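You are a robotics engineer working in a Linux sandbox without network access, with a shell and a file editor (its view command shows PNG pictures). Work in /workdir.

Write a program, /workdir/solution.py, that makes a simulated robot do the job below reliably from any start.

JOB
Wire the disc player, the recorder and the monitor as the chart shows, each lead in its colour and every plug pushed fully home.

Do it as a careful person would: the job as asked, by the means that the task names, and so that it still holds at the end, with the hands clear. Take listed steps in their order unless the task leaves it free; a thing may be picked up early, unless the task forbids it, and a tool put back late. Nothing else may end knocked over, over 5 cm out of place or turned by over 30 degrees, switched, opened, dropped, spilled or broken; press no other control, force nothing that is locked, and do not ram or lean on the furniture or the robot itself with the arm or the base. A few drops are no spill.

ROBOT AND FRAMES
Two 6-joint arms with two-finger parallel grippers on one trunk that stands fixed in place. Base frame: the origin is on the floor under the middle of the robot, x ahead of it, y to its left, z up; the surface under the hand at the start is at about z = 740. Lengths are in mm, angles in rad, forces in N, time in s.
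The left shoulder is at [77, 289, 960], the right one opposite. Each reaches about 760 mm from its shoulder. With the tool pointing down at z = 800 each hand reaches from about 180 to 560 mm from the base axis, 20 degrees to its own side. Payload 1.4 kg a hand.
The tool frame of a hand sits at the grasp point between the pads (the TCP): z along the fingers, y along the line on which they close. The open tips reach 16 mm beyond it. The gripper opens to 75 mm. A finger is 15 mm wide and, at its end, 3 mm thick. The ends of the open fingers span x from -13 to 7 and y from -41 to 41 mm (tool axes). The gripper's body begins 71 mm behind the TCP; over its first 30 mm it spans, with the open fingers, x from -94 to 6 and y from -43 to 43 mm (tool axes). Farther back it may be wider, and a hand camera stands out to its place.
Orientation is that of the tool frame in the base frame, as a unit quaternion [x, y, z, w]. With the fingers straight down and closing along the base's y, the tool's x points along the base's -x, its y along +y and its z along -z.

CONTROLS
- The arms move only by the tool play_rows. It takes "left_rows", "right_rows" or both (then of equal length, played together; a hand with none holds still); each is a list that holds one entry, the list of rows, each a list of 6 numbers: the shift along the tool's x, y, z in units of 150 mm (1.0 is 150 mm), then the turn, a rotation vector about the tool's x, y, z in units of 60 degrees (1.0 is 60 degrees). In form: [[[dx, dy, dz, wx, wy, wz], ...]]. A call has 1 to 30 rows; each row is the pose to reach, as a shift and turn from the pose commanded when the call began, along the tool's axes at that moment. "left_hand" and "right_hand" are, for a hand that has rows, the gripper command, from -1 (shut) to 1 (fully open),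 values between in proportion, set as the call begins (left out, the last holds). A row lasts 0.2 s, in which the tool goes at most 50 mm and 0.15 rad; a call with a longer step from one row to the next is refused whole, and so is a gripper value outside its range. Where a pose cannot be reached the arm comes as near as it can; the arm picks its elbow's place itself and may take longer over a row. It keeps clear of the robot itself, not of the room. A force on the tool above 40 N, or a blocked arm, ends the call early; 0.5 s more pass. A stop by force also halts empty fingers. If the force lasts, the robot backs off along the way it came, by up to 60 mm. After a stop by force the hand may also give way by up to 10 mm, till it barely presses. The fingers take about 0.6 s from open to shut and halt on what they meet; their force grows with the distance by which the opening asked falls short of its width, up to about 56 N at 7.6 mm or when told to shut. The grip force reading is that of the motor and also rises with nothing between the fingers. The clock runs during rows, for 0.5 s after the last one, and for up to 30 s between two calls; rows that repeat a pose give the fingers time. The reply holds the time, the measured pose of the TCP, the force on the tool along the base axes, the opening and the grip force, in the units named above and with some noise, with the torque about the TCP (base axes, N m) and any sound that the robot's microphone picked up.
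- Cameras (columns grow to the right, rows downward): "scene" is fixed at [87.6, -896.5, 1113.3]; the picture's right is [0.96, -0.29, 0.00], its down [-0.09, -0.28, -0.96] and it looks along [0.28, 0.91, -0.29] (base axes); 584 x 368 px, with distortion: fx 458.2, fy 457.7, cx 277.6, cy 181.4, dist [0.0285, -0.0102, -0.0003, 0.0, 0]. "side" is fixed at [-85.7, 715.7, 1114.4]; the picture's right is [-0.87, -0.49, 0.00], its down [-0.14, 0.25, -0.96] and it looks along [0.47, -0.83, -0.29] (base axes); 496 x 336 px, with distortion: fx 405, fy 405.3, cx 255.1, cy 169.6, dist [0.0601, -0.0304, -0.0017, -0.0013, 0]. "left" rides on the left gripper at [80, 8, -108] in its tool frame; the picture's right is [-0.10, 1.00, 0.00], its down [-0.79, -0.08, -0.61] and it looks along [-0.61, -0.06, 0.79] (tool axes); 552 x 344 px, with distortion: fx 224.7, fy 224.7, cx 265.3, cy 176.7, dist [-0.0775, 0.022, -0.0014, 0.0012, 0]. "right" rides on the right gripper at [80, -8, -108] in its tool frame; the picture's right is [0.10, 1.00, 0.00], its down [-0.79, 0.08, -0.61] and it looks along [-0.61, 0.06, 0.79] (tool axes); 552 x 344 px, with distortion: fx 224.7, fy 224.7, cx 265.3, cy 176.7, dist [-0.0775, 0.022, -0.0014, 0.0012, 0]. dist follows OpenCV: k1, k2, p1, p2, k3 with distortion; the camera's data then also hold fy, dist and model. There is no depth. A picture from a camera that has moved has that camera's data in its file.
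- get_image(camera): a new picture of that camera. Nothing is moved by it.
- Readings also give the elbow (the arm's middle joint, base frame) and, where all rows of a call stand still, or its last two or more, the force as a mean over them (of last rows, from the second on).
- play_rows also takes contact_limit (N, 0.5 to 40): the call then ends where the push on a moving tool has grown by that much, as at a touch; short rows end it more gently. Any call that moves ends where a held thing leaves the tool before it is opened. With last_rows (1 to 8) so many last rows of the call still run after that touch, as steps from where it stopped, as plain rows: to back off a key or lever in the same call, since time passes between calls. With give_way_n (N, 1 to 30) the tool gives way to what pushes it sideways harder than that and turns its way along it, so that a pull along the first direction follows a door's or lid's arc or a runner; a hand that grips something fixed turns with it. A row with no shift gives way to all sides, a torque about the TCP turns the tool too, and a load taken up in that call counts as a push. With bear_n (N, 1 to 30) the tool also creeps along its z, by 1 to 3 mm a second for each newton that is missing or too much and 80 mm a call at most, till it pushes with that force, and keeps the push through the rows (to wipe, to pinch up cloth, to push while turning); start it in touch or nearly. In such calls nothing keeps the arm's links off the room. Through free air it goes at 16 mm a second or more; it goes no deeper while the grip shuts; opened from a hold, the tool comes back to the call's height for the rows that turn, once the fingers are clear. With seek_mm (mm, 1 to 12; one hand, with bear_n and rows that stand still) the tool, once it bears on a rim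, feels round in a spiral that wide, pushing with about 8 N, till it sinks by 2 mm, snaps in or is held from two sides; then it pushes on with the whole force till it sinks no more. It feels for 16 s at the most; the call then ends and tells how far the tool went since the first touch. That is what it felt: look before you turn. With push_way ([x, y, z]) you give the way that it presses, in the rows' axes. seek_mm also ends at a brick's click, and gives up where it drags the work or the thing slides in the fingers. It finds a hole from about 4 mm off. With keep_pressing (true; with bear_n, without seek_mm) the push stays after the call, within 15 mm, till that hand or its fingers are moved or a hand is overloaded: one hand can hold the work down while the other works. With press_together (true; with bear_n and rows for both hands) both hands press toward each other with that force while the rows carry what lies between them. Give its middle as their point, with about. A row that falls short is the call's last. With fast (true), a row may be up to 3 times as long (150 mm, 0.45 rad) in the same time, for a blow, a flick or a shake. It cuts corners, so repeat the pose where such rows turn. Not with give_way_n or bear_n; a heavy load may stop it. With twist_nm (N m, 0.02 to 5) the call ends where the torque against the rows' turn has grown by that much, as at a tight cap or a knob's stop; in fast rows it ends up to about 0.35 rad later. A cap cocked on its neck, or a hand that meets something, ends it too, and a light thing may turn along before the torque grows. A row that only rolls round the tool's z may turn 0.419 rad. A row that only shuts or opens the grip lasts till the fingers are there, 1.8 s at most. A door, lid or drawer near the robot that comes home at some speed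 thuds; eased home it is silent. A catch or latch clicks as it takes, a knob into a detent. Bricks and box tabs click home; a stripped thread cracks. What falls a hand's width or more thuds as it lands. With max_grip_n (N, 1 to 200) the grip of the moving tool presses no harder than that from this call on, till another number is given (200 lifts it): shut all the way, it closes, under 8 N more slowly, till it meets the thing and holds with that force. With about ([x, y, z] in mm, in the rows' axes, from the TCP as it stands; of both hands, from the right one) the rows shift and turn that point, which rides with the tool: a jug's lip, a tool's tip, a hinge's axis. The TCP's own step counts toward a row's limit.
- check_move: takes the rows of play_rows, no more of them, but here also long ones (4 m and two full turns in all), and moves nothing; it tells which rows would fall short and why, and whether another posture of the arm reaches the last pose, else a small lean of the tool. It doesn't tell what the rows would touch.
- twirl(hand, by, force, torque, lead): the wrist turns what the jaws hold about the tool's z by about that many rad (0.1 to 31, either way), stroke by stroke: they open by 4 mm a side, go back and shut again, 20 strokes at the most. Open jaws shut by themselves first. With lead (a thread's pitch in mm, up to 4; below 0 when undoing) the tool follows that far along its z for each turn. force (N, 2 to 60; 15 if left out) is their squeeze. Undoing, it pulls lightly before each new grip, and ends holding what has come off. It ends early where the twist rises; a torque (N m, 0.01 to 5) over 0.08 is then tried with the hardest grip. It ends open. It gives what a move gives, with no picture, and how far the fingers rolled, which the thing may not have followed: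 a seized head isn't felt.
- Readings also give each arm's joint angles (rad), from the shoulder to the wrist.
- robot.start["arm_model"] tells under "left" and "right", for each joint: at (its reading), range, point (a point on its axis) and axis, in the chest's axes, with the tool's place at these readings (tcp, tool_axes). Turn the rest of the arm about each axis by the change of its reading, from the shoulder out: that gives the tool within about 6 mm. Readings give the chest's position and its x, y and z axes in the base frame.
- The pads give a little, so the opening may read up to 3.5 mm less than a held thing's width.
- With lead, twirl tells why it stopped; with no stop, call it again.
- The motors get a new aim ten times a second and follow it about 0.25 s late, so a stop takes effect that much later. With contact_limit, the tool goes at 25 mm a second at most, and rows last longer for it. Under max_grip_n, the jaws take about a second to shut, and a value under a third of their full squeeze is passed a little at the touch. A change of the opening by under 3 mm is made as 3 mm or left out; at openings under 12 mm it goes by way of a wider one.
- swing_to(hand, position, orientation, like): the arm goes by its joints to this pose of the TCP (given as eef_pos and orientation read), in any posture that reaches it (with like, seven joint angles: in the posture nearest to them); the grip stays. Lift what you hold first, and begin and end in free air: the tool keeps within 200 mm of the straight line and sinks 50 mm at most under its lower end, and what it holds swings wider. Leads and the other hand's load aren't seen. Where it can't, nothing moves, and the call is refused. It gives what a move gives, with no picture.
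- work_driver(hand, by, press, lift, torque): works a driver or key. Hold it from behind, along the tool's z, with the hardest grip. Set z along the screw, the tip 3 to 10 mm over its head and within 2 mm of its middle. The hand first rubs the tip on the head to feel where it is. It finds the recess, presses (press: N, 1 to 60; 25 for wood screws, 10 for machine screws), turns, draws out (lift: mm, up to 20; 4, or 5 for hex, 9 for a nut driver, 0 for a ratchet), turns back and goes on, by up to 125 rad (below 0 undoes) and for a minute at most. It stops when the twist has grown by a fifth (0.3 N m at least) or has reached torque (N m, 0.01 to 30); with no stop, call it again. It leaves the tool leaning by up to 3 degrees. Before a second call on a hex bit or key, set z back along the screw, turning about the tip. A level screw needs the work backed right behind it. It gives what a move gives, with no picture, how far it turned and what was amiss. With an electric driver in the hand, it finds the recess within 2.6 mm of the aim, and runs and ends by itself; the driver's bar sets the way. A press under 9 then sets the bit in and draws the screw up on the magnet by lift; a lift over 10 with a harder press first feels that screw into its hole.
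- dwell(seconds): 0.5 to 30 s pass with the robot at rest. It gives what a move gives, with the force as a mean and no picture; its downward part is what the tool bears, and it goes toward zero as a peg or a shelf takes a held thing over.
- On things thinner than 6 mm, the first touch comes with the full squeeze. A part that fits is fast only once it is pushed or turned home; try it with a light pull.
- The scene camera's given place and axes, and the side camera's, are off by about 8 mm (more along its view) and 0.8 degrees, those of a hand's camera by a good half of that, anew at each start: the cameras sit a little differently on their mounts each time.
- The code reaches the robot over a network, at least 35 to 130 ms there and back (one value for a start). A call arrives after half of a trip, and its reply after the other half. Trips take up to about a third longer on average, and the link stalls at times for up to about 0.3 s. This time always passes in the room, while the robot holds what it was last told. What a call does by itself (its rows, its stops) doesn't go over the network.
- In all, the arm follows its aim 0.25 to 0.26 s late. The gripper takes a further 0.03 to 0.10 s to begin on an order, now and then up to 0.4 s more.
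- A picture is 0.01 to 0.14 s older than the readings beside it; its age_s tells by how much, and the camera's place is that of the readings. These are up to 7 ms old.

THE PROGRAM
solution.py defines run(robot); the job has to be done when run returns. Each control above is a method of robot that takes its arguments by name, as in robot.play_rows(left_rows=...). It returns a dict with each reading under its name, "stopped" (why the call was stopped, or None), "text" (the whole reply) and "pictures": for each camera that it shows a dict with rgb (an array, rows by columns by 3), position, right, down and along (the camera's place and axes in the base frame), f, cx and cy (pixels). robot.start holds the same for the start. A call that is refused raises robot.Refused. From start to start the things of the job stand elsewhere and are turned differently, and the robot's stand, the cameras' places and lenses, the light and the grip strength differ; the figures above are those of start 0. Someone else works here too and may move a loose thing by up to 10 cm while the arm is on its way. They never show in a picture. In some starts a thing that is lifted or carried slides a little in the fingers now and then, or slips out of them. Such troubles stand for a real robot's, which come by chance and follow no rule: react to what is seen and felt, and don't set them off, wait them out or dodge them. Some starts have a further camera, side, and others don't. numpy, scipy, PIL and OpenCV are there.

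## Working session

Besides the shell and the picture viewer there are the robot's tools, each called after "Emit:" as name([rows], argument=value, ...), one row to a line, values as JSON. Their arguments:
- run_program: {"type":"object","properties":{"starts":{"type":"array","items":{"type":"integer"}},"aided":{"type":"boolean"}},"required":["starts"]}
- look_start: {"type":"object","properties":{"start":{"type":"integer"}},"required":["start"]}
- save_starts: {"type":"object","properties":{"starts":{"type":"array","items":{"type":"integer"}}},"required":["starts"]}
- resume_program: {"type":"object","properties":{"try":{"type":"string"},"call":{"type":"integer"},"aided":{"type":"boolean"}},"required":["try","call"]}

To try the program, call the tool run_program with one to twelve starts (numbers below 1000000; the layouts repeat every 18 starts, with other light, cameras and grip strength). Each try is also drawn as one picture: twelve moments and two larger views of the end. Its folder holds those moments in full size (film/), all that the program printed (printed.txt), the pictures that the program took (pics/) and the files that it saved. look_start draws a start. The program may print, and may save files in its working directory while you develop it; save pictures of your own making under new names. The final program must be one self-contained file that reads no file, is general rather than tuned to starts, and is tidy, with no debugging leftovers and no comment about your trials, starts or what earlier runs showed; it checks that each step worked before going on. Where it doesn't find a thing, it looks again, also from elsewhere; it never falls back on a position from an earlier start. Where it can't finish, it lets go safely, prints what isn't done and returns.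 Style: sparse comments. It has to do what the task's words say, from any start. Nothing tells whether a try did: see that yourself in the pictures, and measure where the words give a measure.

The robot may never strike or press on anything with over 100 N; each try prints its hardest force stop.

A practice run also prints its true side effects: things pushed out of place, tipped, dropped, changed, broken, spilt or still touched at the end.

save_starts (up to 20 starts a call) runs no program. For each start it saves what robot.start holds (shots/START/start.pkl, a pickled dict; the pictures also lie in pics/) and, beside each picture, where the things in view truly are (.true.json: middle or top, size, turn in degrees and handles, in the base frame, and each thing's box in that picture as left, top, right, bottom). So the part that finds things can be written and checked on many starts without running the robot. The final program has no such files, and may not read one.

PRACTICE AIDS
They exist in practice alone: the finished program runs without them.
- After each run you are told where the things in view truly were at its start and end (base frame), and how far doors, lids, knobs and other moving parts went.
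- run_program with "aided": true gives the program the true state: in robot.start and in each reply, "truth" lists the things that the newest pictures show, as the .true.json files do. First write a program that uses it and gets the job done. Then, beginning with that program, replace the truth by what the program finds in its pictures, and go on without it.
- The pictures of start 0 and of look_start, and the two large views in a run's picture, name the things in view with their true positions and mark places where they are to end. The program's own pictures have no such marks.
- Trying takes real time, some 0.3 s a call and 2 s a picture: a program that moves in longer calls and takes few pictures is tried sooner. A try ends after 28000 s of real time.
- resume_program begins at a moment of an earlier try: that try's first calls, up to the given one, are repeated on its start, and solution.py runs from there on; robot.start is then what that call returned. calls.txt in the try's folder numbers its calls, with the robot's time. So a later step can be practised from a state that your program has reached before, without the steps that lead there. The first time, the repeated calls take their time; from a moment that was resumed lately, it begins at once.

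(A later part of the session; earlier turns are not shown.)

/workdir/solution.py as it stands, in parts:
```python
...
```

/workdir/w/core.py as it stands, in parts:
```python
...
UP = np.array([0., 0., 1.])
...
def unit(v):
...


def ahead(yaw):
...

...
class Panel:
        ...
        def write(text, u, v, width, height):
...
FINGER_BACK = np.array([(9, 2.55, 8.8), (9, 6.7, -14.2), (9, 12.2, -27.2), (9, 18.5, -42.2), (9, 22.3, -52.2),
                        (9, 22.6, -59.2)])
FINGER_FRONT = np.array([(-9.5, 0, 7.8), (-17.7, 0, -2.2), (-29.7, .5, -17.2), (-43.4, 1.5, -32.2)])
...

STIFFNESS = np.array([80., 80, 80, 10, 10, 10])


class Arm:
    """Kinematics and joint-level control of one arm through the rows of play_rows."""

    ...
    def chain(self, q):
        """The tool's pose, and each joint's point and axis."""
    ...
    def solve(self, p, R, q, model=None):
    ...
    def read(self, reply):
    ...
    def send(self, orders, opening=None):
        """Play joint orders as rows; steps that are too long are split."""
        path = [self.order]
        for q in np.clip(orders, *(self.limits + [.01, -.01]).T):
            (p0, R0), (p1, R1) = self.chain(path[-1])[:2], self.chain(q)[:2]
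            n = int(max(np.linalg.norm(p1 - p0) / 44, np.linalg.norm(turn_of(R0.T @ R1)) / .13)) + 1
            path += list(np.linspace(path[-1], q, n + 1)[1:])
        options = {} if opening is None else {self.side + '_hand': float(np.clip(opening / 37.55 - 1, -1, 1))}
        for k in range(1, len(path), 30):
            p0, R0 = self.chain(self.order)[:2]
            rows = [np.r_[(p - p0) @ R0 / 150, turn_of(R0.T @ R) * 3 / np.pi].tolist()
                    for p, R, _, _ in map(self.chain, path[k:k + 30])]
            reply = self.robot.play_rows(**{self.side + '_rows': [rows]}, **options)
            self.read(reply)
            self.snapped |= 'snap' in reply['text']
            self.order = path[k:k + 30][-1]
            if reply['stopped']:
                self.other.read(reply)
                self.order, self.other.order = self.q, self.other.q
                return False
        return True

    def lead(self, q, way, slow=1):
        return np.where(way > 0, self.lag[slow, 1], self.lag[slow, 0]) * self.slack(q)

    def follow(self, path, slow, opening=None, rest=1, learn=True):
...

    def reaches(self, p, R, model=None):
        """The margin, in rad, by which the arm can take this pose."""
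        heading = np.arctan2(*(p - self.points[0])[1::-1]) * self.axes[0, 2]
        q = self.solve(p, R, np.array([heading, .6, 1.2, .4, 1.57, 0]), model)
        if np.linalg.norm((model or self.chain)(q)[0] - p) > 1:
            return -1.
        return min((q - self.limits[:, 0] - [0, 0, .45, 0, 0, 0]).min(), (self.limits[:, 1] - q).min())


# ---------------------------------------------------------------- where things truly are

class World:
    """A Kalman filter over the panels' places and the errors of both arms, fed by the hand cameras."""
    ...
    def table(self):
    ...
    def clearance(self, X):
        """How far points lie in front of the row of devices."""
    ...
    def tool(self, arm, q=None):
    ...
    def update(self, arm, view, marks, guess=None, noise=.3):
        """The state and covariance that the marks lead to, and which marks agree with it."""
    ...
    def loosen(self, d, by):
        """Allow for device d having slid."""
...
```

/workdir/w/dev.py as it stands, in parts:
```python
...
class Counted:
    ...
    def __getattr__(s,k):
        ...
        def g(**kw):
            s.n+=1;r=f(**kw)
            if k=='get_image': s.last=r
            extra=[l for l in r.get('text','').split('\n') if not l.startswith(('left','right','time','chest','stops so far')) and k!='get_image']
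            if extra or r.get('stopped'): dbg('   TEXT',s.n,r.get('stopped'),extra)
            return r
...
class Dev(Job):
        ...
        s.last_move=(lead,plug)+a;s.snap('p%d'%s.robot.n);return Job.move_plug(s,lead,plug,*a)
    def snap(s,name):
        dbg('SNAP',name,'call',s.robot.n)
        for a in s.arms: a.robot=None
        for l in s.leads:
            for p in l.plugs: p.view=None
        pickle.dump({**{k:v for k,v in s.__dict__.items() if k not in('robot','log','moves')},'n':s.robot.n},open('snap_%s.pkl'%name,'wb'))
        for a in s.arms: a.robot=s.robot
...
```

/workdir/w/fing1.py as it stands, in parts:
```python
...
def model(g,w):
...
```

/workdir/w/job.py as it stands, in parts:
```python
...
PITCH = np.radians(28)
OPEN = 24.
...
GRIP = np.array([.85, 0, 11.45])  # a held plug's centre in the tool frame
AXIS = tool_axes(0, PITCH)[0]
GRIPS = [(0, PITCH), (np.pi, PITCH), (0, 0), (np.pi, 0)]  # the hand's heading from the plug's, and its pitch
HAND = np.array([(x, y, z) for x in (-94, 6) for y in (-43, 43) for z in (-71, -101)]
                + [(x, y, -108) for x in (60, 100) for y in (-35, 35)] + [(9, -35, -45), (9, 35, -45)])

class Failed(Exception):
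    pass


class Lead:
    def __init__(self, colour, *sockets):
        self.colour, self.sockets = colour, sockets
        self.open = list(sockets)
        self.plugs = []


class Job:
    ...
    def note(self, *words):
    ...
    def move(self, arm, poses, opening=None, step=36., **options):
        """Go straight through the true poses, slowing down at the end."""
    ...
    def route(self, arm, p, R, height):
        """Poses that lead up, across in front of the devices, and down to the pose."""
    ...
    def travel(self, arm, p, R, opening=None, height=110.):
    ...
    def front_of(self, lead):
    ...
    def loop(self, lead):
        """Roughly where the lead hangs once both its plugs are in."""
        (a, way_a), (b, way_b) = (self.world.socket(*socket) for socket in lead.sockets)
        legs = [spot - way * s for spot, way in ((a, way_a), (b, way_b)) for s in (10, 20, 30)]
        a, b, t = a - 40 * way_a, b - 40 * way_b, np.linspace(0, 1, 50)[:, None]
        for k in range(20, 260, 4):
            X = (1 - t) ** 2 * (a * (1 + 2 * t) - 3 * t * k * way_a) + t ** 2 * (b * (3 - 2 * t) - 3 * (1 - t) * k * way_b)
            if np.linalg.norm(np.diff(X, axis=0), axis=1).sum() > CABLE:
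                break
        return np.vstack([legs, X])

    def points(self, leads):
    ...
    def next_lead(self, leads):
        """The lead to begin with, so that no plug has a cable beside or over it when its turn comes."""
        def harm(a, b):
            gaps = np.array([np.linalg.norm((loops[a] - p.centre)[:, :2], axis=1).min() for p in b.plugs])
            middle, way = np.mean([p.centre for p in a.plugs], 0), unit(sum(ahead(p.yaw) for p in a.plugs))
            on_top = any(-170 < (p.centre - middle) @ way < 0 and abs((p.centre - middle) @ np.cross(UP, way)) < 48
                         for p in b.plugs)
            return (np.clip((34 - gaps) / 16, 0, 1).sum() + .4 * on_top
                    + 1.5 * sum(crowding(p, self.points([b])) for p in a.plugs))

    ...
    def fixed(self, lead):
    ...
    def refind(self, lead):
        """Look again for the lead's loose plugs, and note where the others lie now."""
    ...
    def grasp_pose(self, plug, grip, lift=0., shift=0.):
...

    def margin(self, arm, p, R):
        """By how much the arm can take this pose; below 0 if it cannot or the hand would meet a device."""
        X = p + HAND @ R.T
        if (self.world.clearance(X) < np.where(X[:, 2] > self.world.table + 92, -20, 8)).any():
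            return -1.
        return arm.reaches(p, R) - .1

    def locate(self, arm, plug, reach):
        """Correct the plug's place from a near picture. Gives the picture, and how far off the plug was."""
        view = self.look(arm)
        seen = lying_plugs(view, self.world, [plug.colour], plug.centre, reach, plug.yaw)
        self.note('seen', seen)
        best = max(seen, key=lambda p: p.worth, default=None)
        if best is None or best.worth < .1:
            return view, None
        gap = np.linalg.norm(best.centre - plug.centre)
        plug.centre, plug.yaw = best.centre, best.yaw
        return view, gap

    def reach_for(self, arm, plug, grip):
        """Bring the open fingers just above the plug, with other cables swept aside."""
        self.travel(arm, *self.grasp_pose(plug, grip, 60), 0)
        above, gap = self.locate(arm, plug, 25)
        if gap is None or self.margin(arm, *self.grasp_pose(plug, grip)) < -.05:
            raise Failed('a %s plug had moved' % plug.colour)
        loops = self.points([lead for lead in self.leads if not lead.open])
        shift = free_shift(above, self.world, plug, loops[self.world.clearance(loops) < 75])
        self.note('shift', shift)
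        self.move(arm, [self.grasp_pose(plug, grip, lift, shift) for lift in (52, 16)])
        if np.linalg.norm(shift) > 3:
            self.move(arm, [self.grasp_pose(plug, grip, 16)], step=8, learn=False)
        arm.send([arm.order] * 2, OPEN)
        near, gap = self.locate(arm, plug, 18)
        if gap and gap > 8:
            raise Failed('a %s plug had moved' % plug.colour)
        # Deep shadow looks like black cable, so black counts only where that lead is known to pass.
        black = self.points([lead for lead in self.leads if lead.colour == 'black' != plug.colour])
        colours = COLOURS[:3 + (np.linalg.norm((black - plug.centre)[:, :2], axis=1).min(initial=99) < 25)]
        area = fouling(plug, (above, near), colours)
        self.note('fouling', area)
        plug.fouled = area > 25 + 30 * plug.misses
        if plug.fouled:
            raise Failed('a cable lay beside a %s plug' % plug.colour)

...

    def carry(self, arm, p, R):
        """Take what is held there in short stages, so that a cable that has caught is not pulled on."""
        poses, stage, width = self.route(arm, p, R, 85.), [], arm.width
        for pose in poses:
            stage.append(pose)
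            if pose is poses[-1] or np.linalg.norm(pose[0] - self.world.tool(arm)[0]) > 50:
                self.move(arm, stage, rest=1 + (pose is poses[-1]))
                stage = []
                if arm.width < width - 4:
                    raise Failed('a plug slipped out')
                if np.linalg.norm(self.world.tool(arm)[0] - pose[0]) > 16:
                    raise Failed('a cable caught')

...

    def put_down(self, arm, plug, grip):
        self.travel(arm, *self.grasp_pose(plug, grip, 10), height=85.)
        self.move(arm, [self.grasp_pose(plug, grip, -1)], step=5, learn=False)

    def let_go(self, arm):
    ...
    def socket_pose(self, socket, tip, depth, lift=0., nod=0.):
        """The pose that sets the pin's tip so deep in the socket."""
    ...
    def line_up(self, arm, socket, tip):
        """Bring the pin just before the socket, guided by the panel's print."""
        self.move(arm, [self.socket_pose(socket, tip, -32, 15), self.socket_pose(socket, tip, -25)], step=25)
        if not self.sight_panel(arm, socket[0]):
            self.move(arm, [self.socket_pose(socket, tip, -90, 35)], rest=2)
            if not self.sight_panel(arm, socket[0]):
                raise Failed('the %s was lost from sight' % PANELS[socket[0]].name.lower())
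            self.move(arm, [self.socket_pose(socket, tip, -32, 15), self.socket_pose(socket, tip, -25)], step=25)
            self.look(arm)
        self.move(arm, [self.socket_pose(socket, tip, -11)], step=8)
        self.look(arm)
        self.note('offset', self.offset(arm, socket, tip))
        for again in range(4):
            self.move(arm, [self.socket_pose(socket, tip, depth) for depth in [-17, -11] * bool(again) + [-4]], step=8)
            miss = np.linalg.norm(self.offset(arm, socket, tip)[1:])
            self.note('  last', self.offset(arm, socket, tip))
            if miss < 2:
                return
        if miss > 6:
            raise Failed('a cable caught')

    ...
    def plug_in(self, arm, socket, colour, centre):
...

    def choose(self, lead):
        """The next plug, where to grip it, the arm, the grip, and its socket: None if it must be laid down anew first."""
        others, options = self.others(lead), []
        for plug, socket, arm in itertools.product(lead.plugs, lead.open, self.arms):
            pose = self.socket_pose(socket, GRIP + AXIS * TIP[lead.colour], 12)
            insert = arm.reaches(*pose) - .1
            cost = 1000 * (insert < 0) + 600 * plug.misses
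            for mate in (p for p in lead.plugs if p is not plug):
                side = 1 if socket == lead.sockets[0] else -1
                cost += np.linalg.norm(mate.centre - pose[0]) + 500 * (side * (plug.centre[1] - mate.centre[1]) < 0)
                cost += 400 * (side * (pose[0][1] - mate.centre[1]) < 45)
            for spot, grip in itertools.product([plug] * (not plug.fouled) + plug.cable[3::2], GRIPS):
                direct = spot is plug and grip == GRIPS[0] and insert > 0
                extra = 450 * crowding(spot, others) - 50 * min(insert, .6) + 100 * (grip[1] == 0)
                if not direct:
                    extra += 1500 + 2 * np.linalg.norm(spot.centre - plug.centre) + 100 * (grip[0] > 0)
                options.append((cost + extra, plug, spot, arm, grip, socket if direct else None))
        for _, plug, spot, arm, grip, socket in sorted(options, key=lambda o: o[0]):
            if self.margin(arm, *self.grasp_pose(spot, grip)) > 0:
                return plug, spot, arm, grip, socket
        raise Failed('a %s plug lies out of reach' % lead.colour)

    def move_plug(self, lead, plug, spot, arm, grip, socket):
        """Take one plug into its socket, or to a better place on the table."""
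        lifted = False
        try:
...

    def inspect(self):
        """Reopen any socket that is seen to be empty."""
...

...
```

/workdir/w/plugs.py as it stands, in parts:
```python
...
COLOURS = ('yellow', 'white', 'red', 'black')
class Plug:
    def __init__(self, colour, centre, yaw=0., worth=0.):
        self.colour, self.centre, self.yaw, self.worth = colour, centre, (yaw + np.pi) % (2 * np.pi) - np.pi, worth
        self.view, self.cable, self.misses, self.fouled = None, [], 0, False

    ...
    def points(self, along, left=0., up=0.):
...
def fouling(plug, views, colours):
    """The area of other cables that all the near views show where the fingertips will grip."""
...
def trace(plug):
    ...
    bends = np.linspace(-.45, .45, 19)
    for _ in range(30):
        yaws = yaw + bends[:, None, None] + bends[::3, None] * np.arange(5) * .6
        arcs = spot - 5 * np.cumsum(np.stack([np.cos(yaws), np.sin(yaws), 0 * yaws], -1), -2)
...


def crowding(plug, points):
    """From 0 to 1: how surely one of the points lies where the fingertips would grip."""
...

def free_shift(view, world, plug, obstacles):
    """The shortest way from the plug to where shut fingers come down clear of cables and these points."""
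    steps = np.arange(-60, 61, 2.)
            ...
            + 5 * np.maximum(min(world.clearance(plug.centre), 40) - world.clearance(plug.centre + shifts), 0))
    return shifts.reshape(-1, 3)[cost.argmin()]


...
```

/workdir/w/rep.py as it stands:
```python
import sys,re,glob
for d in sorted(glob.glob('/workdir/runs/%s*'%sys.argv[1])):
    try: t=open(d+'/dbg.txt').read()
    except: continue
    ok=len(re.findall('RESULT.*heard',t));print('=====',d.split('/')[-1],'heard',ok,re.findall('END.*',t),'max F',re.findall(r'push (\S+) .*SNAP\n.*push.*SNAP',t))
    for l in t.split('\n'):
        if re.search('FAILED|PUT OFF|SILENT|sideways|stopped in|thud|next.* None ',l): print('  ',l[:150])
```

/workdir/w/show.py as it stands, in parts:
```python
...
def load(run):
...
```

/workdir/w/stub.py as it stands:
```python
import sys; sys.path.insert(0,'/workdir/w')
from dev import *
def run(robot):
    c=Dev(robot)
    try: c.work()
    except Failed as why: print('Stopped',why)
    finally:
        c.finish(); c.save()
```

View /workdir/w/a.png

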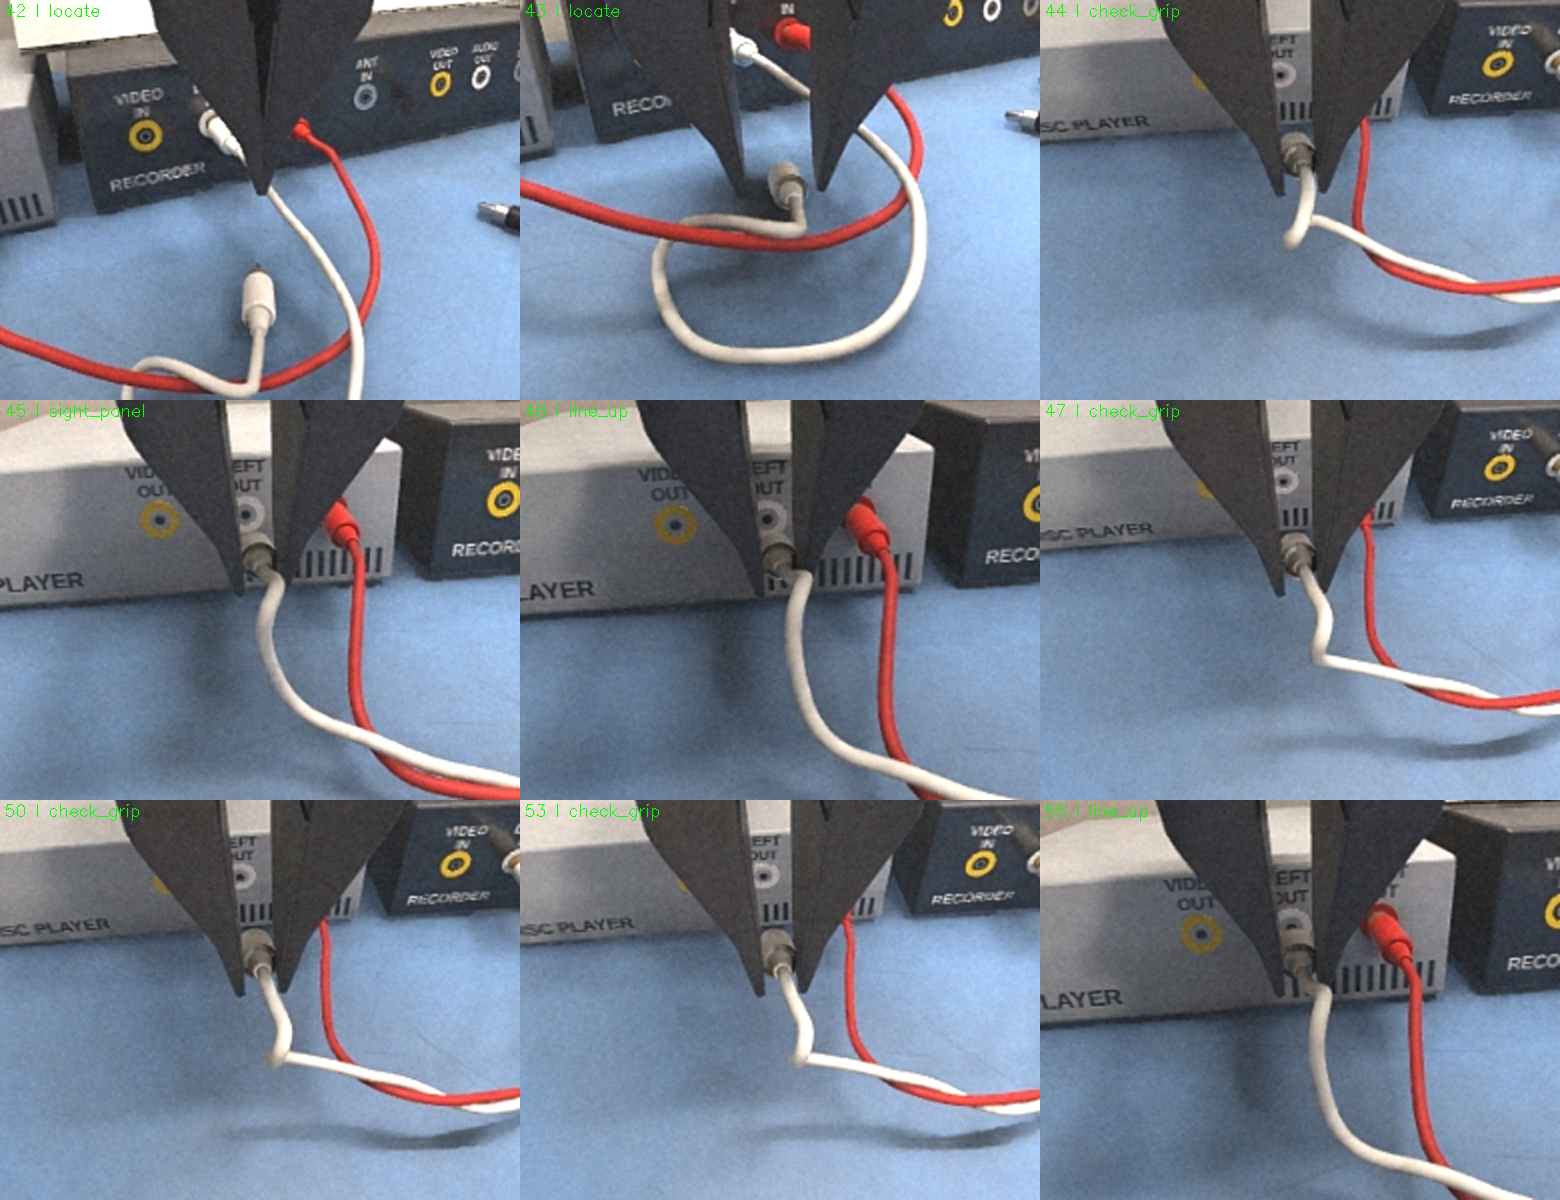

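```bash
cd /workdir/w && cp job.py job_v2.py && cp core.py core_v2.py && cp plugs.py plugs_v2.py && python3 - <<'E'
def sub(s,a,b):
    assert s.count(a)==1,(s.count(a),a)
    return s.replace(a,b)
def between(s,a,b,new):
    i=s.index(a);j=s.index(b,i);return s[:i]+new+s[j:]
s=open('core.py').read()
s=sub(s,"""STIFFNESS = np.array([80., 80, 80, 10, 10, 10])
""","""STIFFNESS = np.array([80., 80, 80, 10, 10, 10])
HAND = np.array([(x, y, z) for x in (-94, 6) for y in (-43, 43) for z in (-71, -101)]
                + [(x, y, -108) for x in (60, 100) for y in (-35, 35)] + [(9, -35, -45), (9, 35, -45)])
STAND = np.array([180, 440, 890])  # the corner of the robot's own stand
""")
s=sub(s,"""                self.order, self.other.order = self.q, self.other.q
                return False
""","""                self.order, self.other.order = self.q, self.other.q
                return False
            if 'out of reach' in reply['text']:
                self.read(self.robot.play_rows(**{self.side + '_rows': [[[0] * 6] * 3]}))
                self.order = self.q + self.lead(self.q, self.play)
                return False
""")
s=between(s,"    def reaches(self, p, R, model=None):","\n\n# ---------------------------------------------------------------- where",'''    def reaches(self, p, R, model):
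        """The margin, in rad, by which the arm can take this pose."""
        heading = np.arctan2(*(p - self.points[0])[1::-1]) * self.axes[0, 2]
        q = self.solve(p, R, self.solve(p, R, np.array([heading, .6, 1.2, .4, 1.57, 0])), model)
        told, axes = self.chain(q)[:2]
        if np.linalg.norm(model(q)[0] - p) > 1 or (abs(told + HAND @ axes.T) < STAND).all(1).any():
            return -1.
        return min((q - self.limits[:, 0] - [0, 0, .45, 0, 0, 0]).min(), (self.limits[:, 1] - q).min())
''')
s=sub(s,"        for _ in range(30):\n            p1, R1","        for _ in range(15):\n            p1, R1")
open('core.py','w').write(s)

s=open('plugs.py').read()
s=sub(s,"self.view, self.cable, self.misses, self.fouled = None, [], 0, False","self.view, self.cable = None, []")
s=sub(s,'''def free_shift(view, world, plug, obstacles):
    """The shortest way from the plug to where shut fingers come down clear of cables and these points."""''','''def within(loop, point):
    return cv2.pointPolygonTest(loop[:, :2].astype(np.float32), point[:2].tolist(), False) > 0


def trail(plug, spot, shift):
    """Where a spot on the cable and its plug come to lie when the spot is drawn along the table."""
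    first = rod = plug.centre - spot.centre
    for _ in range(10):
        rod = unit(rod - shift / 10) * np.linalg.norm(first)
    swing = np.arctan2(np.cross(first, rod)[2], first @ rod)
    return (Plug(plug.colour, spot.centre + shift, spot.yaw + swing),
            Plug(plug.colour, spot.centre + shift + rod, plug.yaw + swing))


def free_shifts(view, world, plug, obstacles):
    """Ways from the plug to where shut fingers come down clear of cables and these points, the best first."""''')
s=sub(s,"return shifts.reshape(-1, 3)[cost.argmin()]","return shifts.reshape(-1, 3)[cost.ravel().argsort()]")
open('plugs.py','w').write(s)

s=open('job.py').read()
s=between(s,"HAND = np.array(","\n\nclass Failed","")
s=sub(s,'''class Failed(Exception):
    pass
''','''class Failed(Exception):
    pass


class Tangled(Failed):
    """The plug cannot be taken from where it lies."""
''')
s=sub(s,"        self.plugs = []\n","        self.plugs, self.misses = [], []\n")
s=sub(s,"""        legs = [spot - way * s for spot, way in ((a, way_a), (b, way_b)) for s in (10, 20, 30)]
""","""        legs = [spot - np.outer((0, 10, 20, 30), way) for spot, way in ((a, way_a), (b, way_b))]
""")
s=sub(s,"""        return np.vstack([legs, X])
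""","""        return np.vstack([legs[0], X, legs[1][::-1]])

    def loops(self):
        return [self.loop(lead) for lead in self.leads if not lead.open]
""")
s=sub(s,"""            return (np.clip((34 - gaps) / 16, 0, 1).sum() + .4 * on_top
""","""            under = np.array([within(loops[a], p.centre) for p in sorted(b.plugs, key=lambda p: -p.centre[1])])
            spanned = np.array([within(loops[a], spot) for spot in loops[b][[2, -3]]])
            wraps = len(under) == 2 and under.any() * (under != spanned).sum() * (.3 if under.all() else .7)
            return (np.clip((34 - gaps) / 16, 0, 1).sum() + .4 * on_top + wraps
""")
s=between(s,"    def margin(self","    def locate(",'''    def clear(self, p, R):
        """Whether the hand stays off the devices, and the open fingers off the plugs that are in."""
        X = p + HAND @ R.T
        if (self.world.clearance(X) < np.where(X[:, 2] > self.world.table + 92, -20, 8)).any():
            return False
        sockets = [self.world.socket(*s) for lead in self.leads for s in lead.sockets if s not in lead.open]
        x, y, z = ((np.reshape([spot - way * s for spot, way in sockets for s in (5, 15, 25, 35)], (-1, 3)) - p) @ R).T
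        front, thick = np.interp(-z, -FINGER_FRONT[:, 2], FINGER_FRONT[:, 0]), np.interp(-z, *(FINGER_BACK * [0, 1, -1]).T[:0:-1])
        return not ((front - 4 < x) & (x < 14) & (abs(y) < OPEN / 2 + thick + 3) & (z < 15)).any()

    def reach(self, arm, p, R):
        return arm.reaches(p, R, lambda q: self.world.tool(arm, q)) - .07

    def can_grip(self, arm, spot, grip, spare=0.):
        pose = self.grasp_pose(spot, grip)
        return self.clear(*pose) and self.reach(arm, *pose) > -spare

''')
s=sub(s,"""        best = max(seen, key=lambda p: p.worth, default=None)
        if best is None or best.worth < .1:
            return view, None
""","""        best = max(seen, key=lambda p: p.worth - .15 * (np.linalg.norm(p.centre - plug.centre) > 8), default=None)
        if best is None or best.worth < .1 + .15 * (np.linalg.norm(best.centre - plug.centre) > 8):
            return view, None
""")
s=between(s,"    def reach_for(","    def carry(",'''    def reach_for(self, arm, lead, plug, grip):
        """Bring the open fingers just above the plug, with other cables swept aside."""
        self.travel(arm, *self.grasp_pose(plug, grip, 60), 0)
        above, gap = self.locate(arm, plug, 25)
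        if gap is None or not self.can_grip(arm, plug, grip, .05):
            raise Failed('a %s plug had moved' % plug.colour)
        loops = np.vstack([np.empty((0, 3))] + self.loops())
        shift = next(shift for shift in free_shifts(above, self.world, plug, loops[self.world.clearance(loops) < 75])
                     if all(self.clear(*self.grasp_pose(plug, grip, 16, shift * t)) for t in (.3, .6, 1)))
        self.note('shift', shift)
        self.move(arm, [self.grasp_pose(plug, grip, lift, shift) for lift in (52, 16)])
        if np.linalg.norm(shift) > 3:
            self.move(arm, [self.grasp_pose(plug, grip, 16)], step=8, learn=False)
        if np.linalg.norm(self.world.tool(arm)[0] - self.grasp_pose(plug, grip, 16)[0]) > 10:
            raise Tangled('a cable hung over a %s plug' % plug.colour)
        arm.send([arm.order] * 2, OPEN)
        near, gap = self.locate(arm, plug, 18)
        if gap and gap > 8:
            raise Failed('a %s plug had moved' % plug.colour)
        # Deep shadow looks like black cable, so black counts only where that lead is known to pass.
        black = self.points([other for other in self.leads if other.colour == 'black' != plug.colour])
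        colours = COLOURS[:3 + (np.linalg.norm((black - plug.centre)[:, :2], axis=1).min(initial=99) < 25)]
        area = fouling(plug, (above, near), colours)
        self.note('fouling', area)
        if area > 25 + 15 * len(lead.misses):
            raise Tangled('a cable lay beside a %s plug' % plug.colour)

    def pinch(self, arm, spot, grip, least, most):
        """Grip with the fingertips on the table. Gives the spot in the tool frame."""
        self.move(arm, [self.grasp_pose(spot, grip, lift) for lift in (11, -2.5)], step=6, learn=False)
        p, R = self.world.tool(arm)
        arm.send([arm.q] * 4, 0)
        self.note('held', (spot.centre - p) @ R, arm.width)
        if not least < arm.width < most:
            raise Failed('a %s lead was missed' % spot.colour)
        return (spot.centre - p) @ R

''')
s=between(s,"    def carry(","    def put_down(",'''    def haul(self, arm, poses, stage=50., **options):
        """Take what is held through the poses in short stages, so that a cable that has caught is not pulled on."""
        part, width = [], arm.width
        for pose in poses:
            part.append(pose)
            if pose is poses[-1] or np.linalg.norm(pose[0] - self.world.tool(arm)[0]) > stage:
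                self.move(arm, part, rest=1 + (pose is poses[-1]), **options)
                part = []
                if arm.width < .6 * width:
                    raise Failed('a lead slipped out')
                if np.linalg.norm(self.world.tool(arm)[0] - pose[0]) > 16:
                    raise Tangled('a cable caught')

    def carry(self, arm, p, R):
        self.haul(arm, self.route(arm, p, R, 85.))

''')
s=sub(s,"""        if miss > 6:
            raise Failed('a cable caught')""","""        if miss > 6:
            raise Tangled('a cable caught')""")
s=between(s,"    def choose(","    def inspect(",'''    def trouble(self, lead, spot, others):
        """The cost of gripping here, from what lies near and what has failed here before."""
        return 450 * crowding(spot, others) + 800 * sum(np.linalg.norm(spot.centre - at) < 14 for at in lead.misses)

    def inserting_arms(self, socket):
        return [arm for arm in self.arms if self.reach(arm, *self.socket_pose(socket, GRIP + AXIS * 31, 12)) > 0]

    def holds(self, spot):
        """The arms and grips that can take hold here."""
        arms = sorted(self.arms, key=lambda arm: -arm.sign * spot.centre[1])
        return [(arm, grip) for grip in GRIPS for arm in arms if self.can_grip(arm, spot, grip)]

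    def relay(self, lead, plug, socket):
        """The best way to lay a plug anew: the spot to grip, the arm, the grip, the spot's new place and the plug's."""
        loops, arms = self.loops(), self.inserting_arms(socket)
        others = np.vstack([self.others(lead)] + [p.points(np.arange(-40, 30, 10)) for p in lead.plugs if p is not plug])
        moves = []
        for spot in [plug] + plug.cable[3:22:2]:
            if spot is plug:
                ends = [[Plug(plug.colour, self.front_of(lead) + [dx, dy, 0], np.copysign(yaw, plug.yaw))] * 2
                        for dx, dy, yaw in itertools.product((30, 0, -30), range(-300, 301, 30), (0, .7, 1.4))]
            else:
                ends = [trail(plug, spot, -length * ahead(spot.yaw + bend))
                        for length in (45, 80, 115) for bend in np.arange(-3, 4) * .45]
            holds, cost = self.holds(spot), self.trouble(lead, spot, others) + 2 * np.linalg.norm(spot.centre - plug.centre)
            for place, result in ends * bool(holds):
                extra = (np.linalg.norm(place.centre - spot.centre) * .6 + self.trouble(lead, result, others)
                         - 4 * np.linalg.norm((others - result.centre)[:, :2], axis=1).min(initial=40)
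                         + sum(10 * max(np.linalg.norm(p.centre - s) - 220, 0) for s in self.fixed(lead) for p in (place, result))
                         + sum(400 * (within(loop, spot.centre) != within(loop, place.centre))
                               + 150 * within(loop, result.centre) for loop in loops))
                moves.append((cost + extra, spot, holds, place, result))
        best = np.inf, None
        for cost, spot, holds, place, result in sorted(moves, key=lambda move: move[0]):
            if cost > best[0]:
                break
            hold = next((hold for hold in holds if self.can_grip(hold[0], place, hold[1])), None)
            if hold:
                cost += 350 * (not any(self.can_grip(arm, result, GRIPS[0]) for arm in arms))
                best = min(best, (cost, (spot, *hold, place, result)), key=lambda b: b[0])
        return best[1]

    def choose(self, lead):
        """The lead's next step, as a method and its arguments."""
        others, options = self.others(lead), []
        for plug, socket in itertools.product(lead.plugs, lead.open):
            cost, spot = 0., self.world.socket(*socket)[0]
            for mate in (p for p in lead.plugs if p is not plug):
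                side = 1 if socket == lead.sockets[0] else -1
                beyond = side * (spot[1] - mate.centre[1])
                cost += np.linalg.norm(mate.centre - spot) + 500 * (side * (plug.centre[1] - mate.centre[1]) < 0)
                cost += 600 * (beyond < 45) + 400 * (abs(beyond) < 45 and self.world.clearance(mate.centre) < 100)
            options.append((cost + 1500, plug, socket, None))
            for arm in self.inserting_arms(socket):
                if self.can_grip(arm, plug, GRIPS[0]):
                    options.append((cost + self.trouble(lead, plug, others) - .05 * arm.sign * spot[1], plug, socket, arm))
        for _, plug, socket, arm in sorted(options, key=lambda option: option[0]):
            if arm:
                return self.connect, plug, plug, arm, GRIPS[0], socket
            relay = self.relay(lead, plug, socket)
            if relay:
                return self.lay_anew, plug, *relay
        raise Failed('a %s plug lies out of reach' % lead.colour)

    def take(self, lead, plug, arm, grip):
        """Lift a plug off the table. Gives its centre in the tool frame."""
        self.reach_for(arm, lead, plug, grip)
        centre = self.pinch(arm, plug, grip, 8, 13)
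        p, R = self.world.tool(arm)
        self.haul(arm, [(p + UP * 25 - ahead(plug.yaw) * 12, R)])
        return centre

    def connect(self, lead, plug, spot, arm, grip, socket):
        centre = self.take(lead, spot, arm, grip)
        self.plug_in(arm, socket, lead.colour, GRIP + AXIS * (AXIS @ (centre - GRIP)))
        lead.open.remove(socket)
        lead.plugs.remove(plug)

    def lay_anew(self, lead, plug, spot, arm, grip, place, result):
        """Carry the plug to a better place, or draw it there by its cable, keeping low so as to tie no knot."""
        if spot is plug:
            self.take(lead, plug, arm, grip)
            self.carry(arm, *self.grasp_pose(place, grip, 40))
            self.put_down(arm, place, grip)
        else:
            self.travel(arm, *self.grasp_pose(spot, grip, 16), 0)
            arm.send([arm.order] * 2, OPEN)
            self.pinch(arm, spot, grip, .5, 5)
            shift = place.centre - spot.centre
            self.haul(arm, [self.grasp_pose(trail(plug, spot, shift * t)[0], grip, lift)
                            for t, lift in ((.1, 7), (.4, 7), (.7, 7), (1, 2))], 20., step=12, learn=False)
        plug.centre = result.centre

    def attempt(self, lead, step, plug, spot, arm, grip, *goal):
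        try:
            step(lead, plug, spot, arm, grip, *goal)
        except (Failed, self.robot.Refused) as why:
            print('Trying again:', why)
            self.note('FAILED', why)
            lead.misses += [spot.centre] * (1 + isinstance(why, Tangled))
            if 8 < arm.width < 20 and self.world.tool(arm)[0][2] > self.world.table + 30:
                self.put_down(arm, spot, grip)
            for d in range(3):
                self.world.loosen(d, 3)
        self.let_go(arm)

    def wire(self, lead):
        for _ in range(8):
            if lead.open:
                self.refind(lead)
                choice = self.choose(lead)
                self.note('next', choice[0].__name__, choice[1], choice[2] is not choice[1] and choice[2], choice[3].side, np.degrees(choice[4]), choice[5:])
                self.attempt(lead, *choice)

''')
open('job.py','w').write(s)
s=open('dev.py').read()
s=between(s,"    def move_plug(","    def snap(",'''    def refind(s,lead):
        s.cur=lead;s.snap('p%d'%s.robot.n);return Job.refind(s,lead)
''')
s=sub(s,"if not l.startswith(('left','right','time','chest','stops so far'))","if ('out of reach' in l or not l.startswith(('left','right','time','chest','stops so far')))")
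open('dev.py','w').write(s)
s=open('rep.py').read().replace("next.* None ","lay_anew|out of reach").replace("l[:150]","l[:190]");open('rep.py','w').write(s)
E
cat > t21.py <<'E'
from show import *
def state(run,snap):
    j=Dev.__new__(Dev);j.__dict__.update(pickle.load(open('/workdir/runs/%s/snap_%s.pkl'%(run,snap),'rb')));j.note=print
    for l in j.leads:
        if not hasattr(l,'misses'): l.misses=[]
    return j
if __name__=='__main__':
    import job
    Job.move_plug=None
    for run,snap in (('025_start0','lead0'),('025_start10','lead0'),('024_start3','lead0')):
        j=state(run,snap);j.next_lead(j.leads)
        for l in j.leads:
            t=time.time();c=j.choose(l);print('  ',c[0].__name__,c[1],c[3].side,c[5:],'%.1f'%(time.time()-t))
    for run,snap,n in (('025_start0','p336',0),('025_start0','p306',0),('025_start0','p253',2),('025_start10','p130',0),('025_start10','p84',2)):
        j=state(run,snap);l,p=j.last_move[:2];l.misses=[p.centre]*n
        t=time.time();c=j.choose(l);print(run,snap,c[0].__name__,c[1],c[2],c[3].side,c[4:],'%.1f'%(time.time()-t))
E
python3 t21.py
```

```text
order [('red', 0), ('white', 1), ('yellow', 0), ('white', 0), ('black', 1), ('yellow', 1)] 2.5346866328499216
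   connect <red 418 221 -7° w1.95> left ((0, 'RIGHT OUT'),) 0.1
   connect <white 345 -269 -32° w1.07> right ((2, 'AUDIO IN'),) 0.1
   connect <white 393 -18 -16° w1.94> left ((0, 'LEFT OUT'),) 0.1
   connect <yellow 399 255 -9° w2.13> left ((1, 'VIDEO IN'),) 0.1
   connect <black 425 -152 -10° w1.98> right ((2, 'ANT IN'),) 0.1
   connect <yellow 431 -376 -1° w1.08> right ((1, 'VIDEO OUT'),) 0.1
order [('white', 0), ('red', 0), ('yellow', 0), ('black', 1), ('yellow', 1), ('white', 1)] 2.3376094414032735
   connect <red 460 201 -39° w1.42> left ((1, 'RIGHT IN'),) 0.1
   connect <white 373 -139 19° w2.26> right ((2, 'AUDIO IN'),) 0.1
   connect <white 474 94 -27° w1.30> left ((0, 'LEFT OUT'),) 0.1
   connect <yellow 363 271 -2° w2.32> left ((0, 'VIDEO OUT'),) 0.1
   connect <black 462 -107 22° w1.11> right ((2, 'ANT IN'),) 0.1
   connect <yellow 424 -309 17° w1.65> right ((1, 'VIDEO OUT'),) 0.1Traceback (most recent call last):
  File "/workdir/w/t21.py", line 11, in <module>
    j=state(run,snap);j.next_lead(j.leads)
                      ~~~~~~~~~~~^^^^^^^^^
  File "/workdir/w/job.py", line 189, in next_lead
    cost = {(a, b): harm(a, b) for a, b in itertools.permutations(leads, 2)}
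                    ~~~~^^^^^^
  File "/workdir/w/job.py", line 186, in harm
    + 1.5 * sum(crowding(p, self.points([b])) for p in a.plugs))
            ~~~^^^^^^^^^^^^^^^^^^^^^^^^^^^^^^^^^^^^^^^^^^^^^^^^
  File "/workdir/w/job.py", line 186, in <genexpr>
    + 1.5 * sum(crowding(p, self.points([b])) for p in a.plugs))
                            ~~~~~~~~~~~^^^^^
  File "/workdir/w/job.py", line 169, in points
    + [spot.centre for lead in leads for plug in lead.plugs for spot in plug.cable]
                                                                        ^^^^^^^^^^
AttributeError: 'Plug' object has no attribute 'cable'
```

```bash
cd /workdir/w && sed -i "s/,('024_start3','lead0'))/)/" t21.py && python3 t21.py | tail -5
```

```text
025_start0 p336 lay_anew <black 450 -167 54° w1.98> <black 421 -203 45° w0.00> right ((0, np.float64(0.4886921905584123)), <black 406 -245 57° w0.00>, <black 427 -204 65° w0.00>) 0.6
025_start0 p306 connect <black 434 -49 -20° w1.50> <black 434 -49 -20° w1.50> right ((0, np.float64(0.4886921905584123)), (2, 'ANT IN')) 0.1
025_start0 p253 lay_anew <white 340 79 -62° w1.51> <white 308 137 -59° w0.00> right ((3.141592653589793, np.float64(0.4886921905584123)), <white 267 205 -57° w0.00>, <white 300 148 -60° w0.00>) 0.7
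025_start10 p130 lay_anew <white 520 94 -42° w1.30> <white 487 126 -36° w0.00> left ((0, np.float64(0.4886921905584123)), <white 505 167 -76° w0.00>, <white 510 121 -82° w0.00>) 0.7
025_start10 p84 connect <white 441 20 -23° w2.17> <white 441 20 -23° w2.17> left ((0, np.float64(0.4886921905584123)), (0, 'LEFT OUT')) 0.1
```

```bash
cd /workdir/w && cat > ed.py <<'E'
def sub(s,a,b):
    assert s.count(a)==1,(s.count(a),a)
    return s.replace(a,b)
def between(s,a,b,new):
    i=s.index(a);j=s.index(b,i);return s[:i]+new+s[j:]
E
python3 - <<'E'
from ed import *
s=open('plugs.py').read()
s=sub(s,"""def within(loop, point):
    return cv2.pointPolygonTest(loop[:, :2].astype(np.float32), point[:2].tolist(), False) > 0
""",'''def within(loop, point):
    """From 0 to 1: how surely the point lies within the loop."""
    return np.clip(.5 + cv2.pointPolygonTest(loop[:, :2].astype(np.float32), point[:2].tolist(), True) / 50, 0, 1)
''')
open('plugs.py','w').write(s)
s=open('job.py').read()
s=sub(s,"""            wraps = len(under) == 2 and under.any() * (under != spanned).sum() * (.3 if under.all() else .7)
""","""            wraps = len(under) == 2 and abs(under - (spanned > .5)).sum() * (.7 * under.max() - .4 * under.min())
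""")
s=sub(s,"+ 500 * (side * (plug","+ 900 * (side * (plug")
s=sub(s,"for grip in GRIPS for arm in arms if","for arm in arms for grip in GRIPS if")
s=sub(s,"GRIPS = [(0, PITCH), (np.pi, PITCH), (0, 0), (np.pi, 0)]","GRIPS = [(0, PITCH), (0, 0), (np.pi, PITCH), (np.pi, 0)]")
s=sub(s,"""        others = np.vstack([self.others(lead)] + [p.points(np.arange(-40, 30, 10)) for p in lead.plugs if p is not plug])
""","""        others = np.vstack([self.others(lead)] + [p.points(np.arange(-40, 30, 10)) for p in lead.plugs if p is not plug]
                           + [spot - np.outer(range(0, 100, 10), ahead(0)) for spot in self.fixed(lead)])
""")
s=sub(s,"400 * (within(loop, spot.centre) != within(loop, place.centre))","400 * (within(loop, spot.centre) - within(loop, place.centre)) ** 2")
s=sub(s,"""            if hold:
                cost += 350 * (not any(self.can_grip(arm, result, GRIPS[0]) for arm in arms))
""","""            if hold and self.clear(*self.grasp_pose(place, hold[1], shift=(spot.centre - place.centre) / 2)):
                if not any(self.can_grip(arm, result, GRIPS[0]) for arm in arms):
                    cost += 350 if self.clear(*self.grasp_pose(result, GRIPS[0])) else 900
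""")
open('job.py','w').write(s)
E
python3 t21.py | grep -v '^  '; cp stub.py ../solution.py
```

```text
order [('red', 0), ('white', 1), ('yellow', 0), ('white', 0), ('black', 1), ('yellow', 1)] 2.537823109493375
order [('white', 0), ('red', 0), ('yellow', 0), ('black', 1), ('yellow', 1), ('white', 1)] 2.717510464604871
025_start0 p336 lay_anew <black 450 -167 54° w1.98> <black 421 -203 45° w0.00> right ((0, np.float64(0.4886921905584123)), <black 430 -282 81° w0.00>, <black 433 -236 89° w0.00>) 0.6
025_start0 p306 connect <black 433 -151 -24° w1.98> <black 433 -151 -24° w1.98> right ((0, np.float64(0.4886921905584123)), (2, 'ANT IN')) 0.1
025_start0 p253 lay_anew <white 340 79 -62° w1.51> <white 308 137 -59° w0.00> left ((0, 0), <white 267 205 -57° w0.00>, <white 300 148 -60° w0.00>) 0.7
025_start10 p130 lay_anew <white 520 94 -42° w1.30> <white 487 126 -36° w0.00> left ((0, np.float64(0.4886921905584123)), <white 466 166 -47° w0.00>, <white 492 128 -53° w0.00>) 0.6
025_start10 p84 connect <white 441 20 -23° w2.17> <white 441 20 -23° w2.17> left ((0, np.float64(0.4886921905584123)), (0, 'LEFT OUT')) 0.1
```

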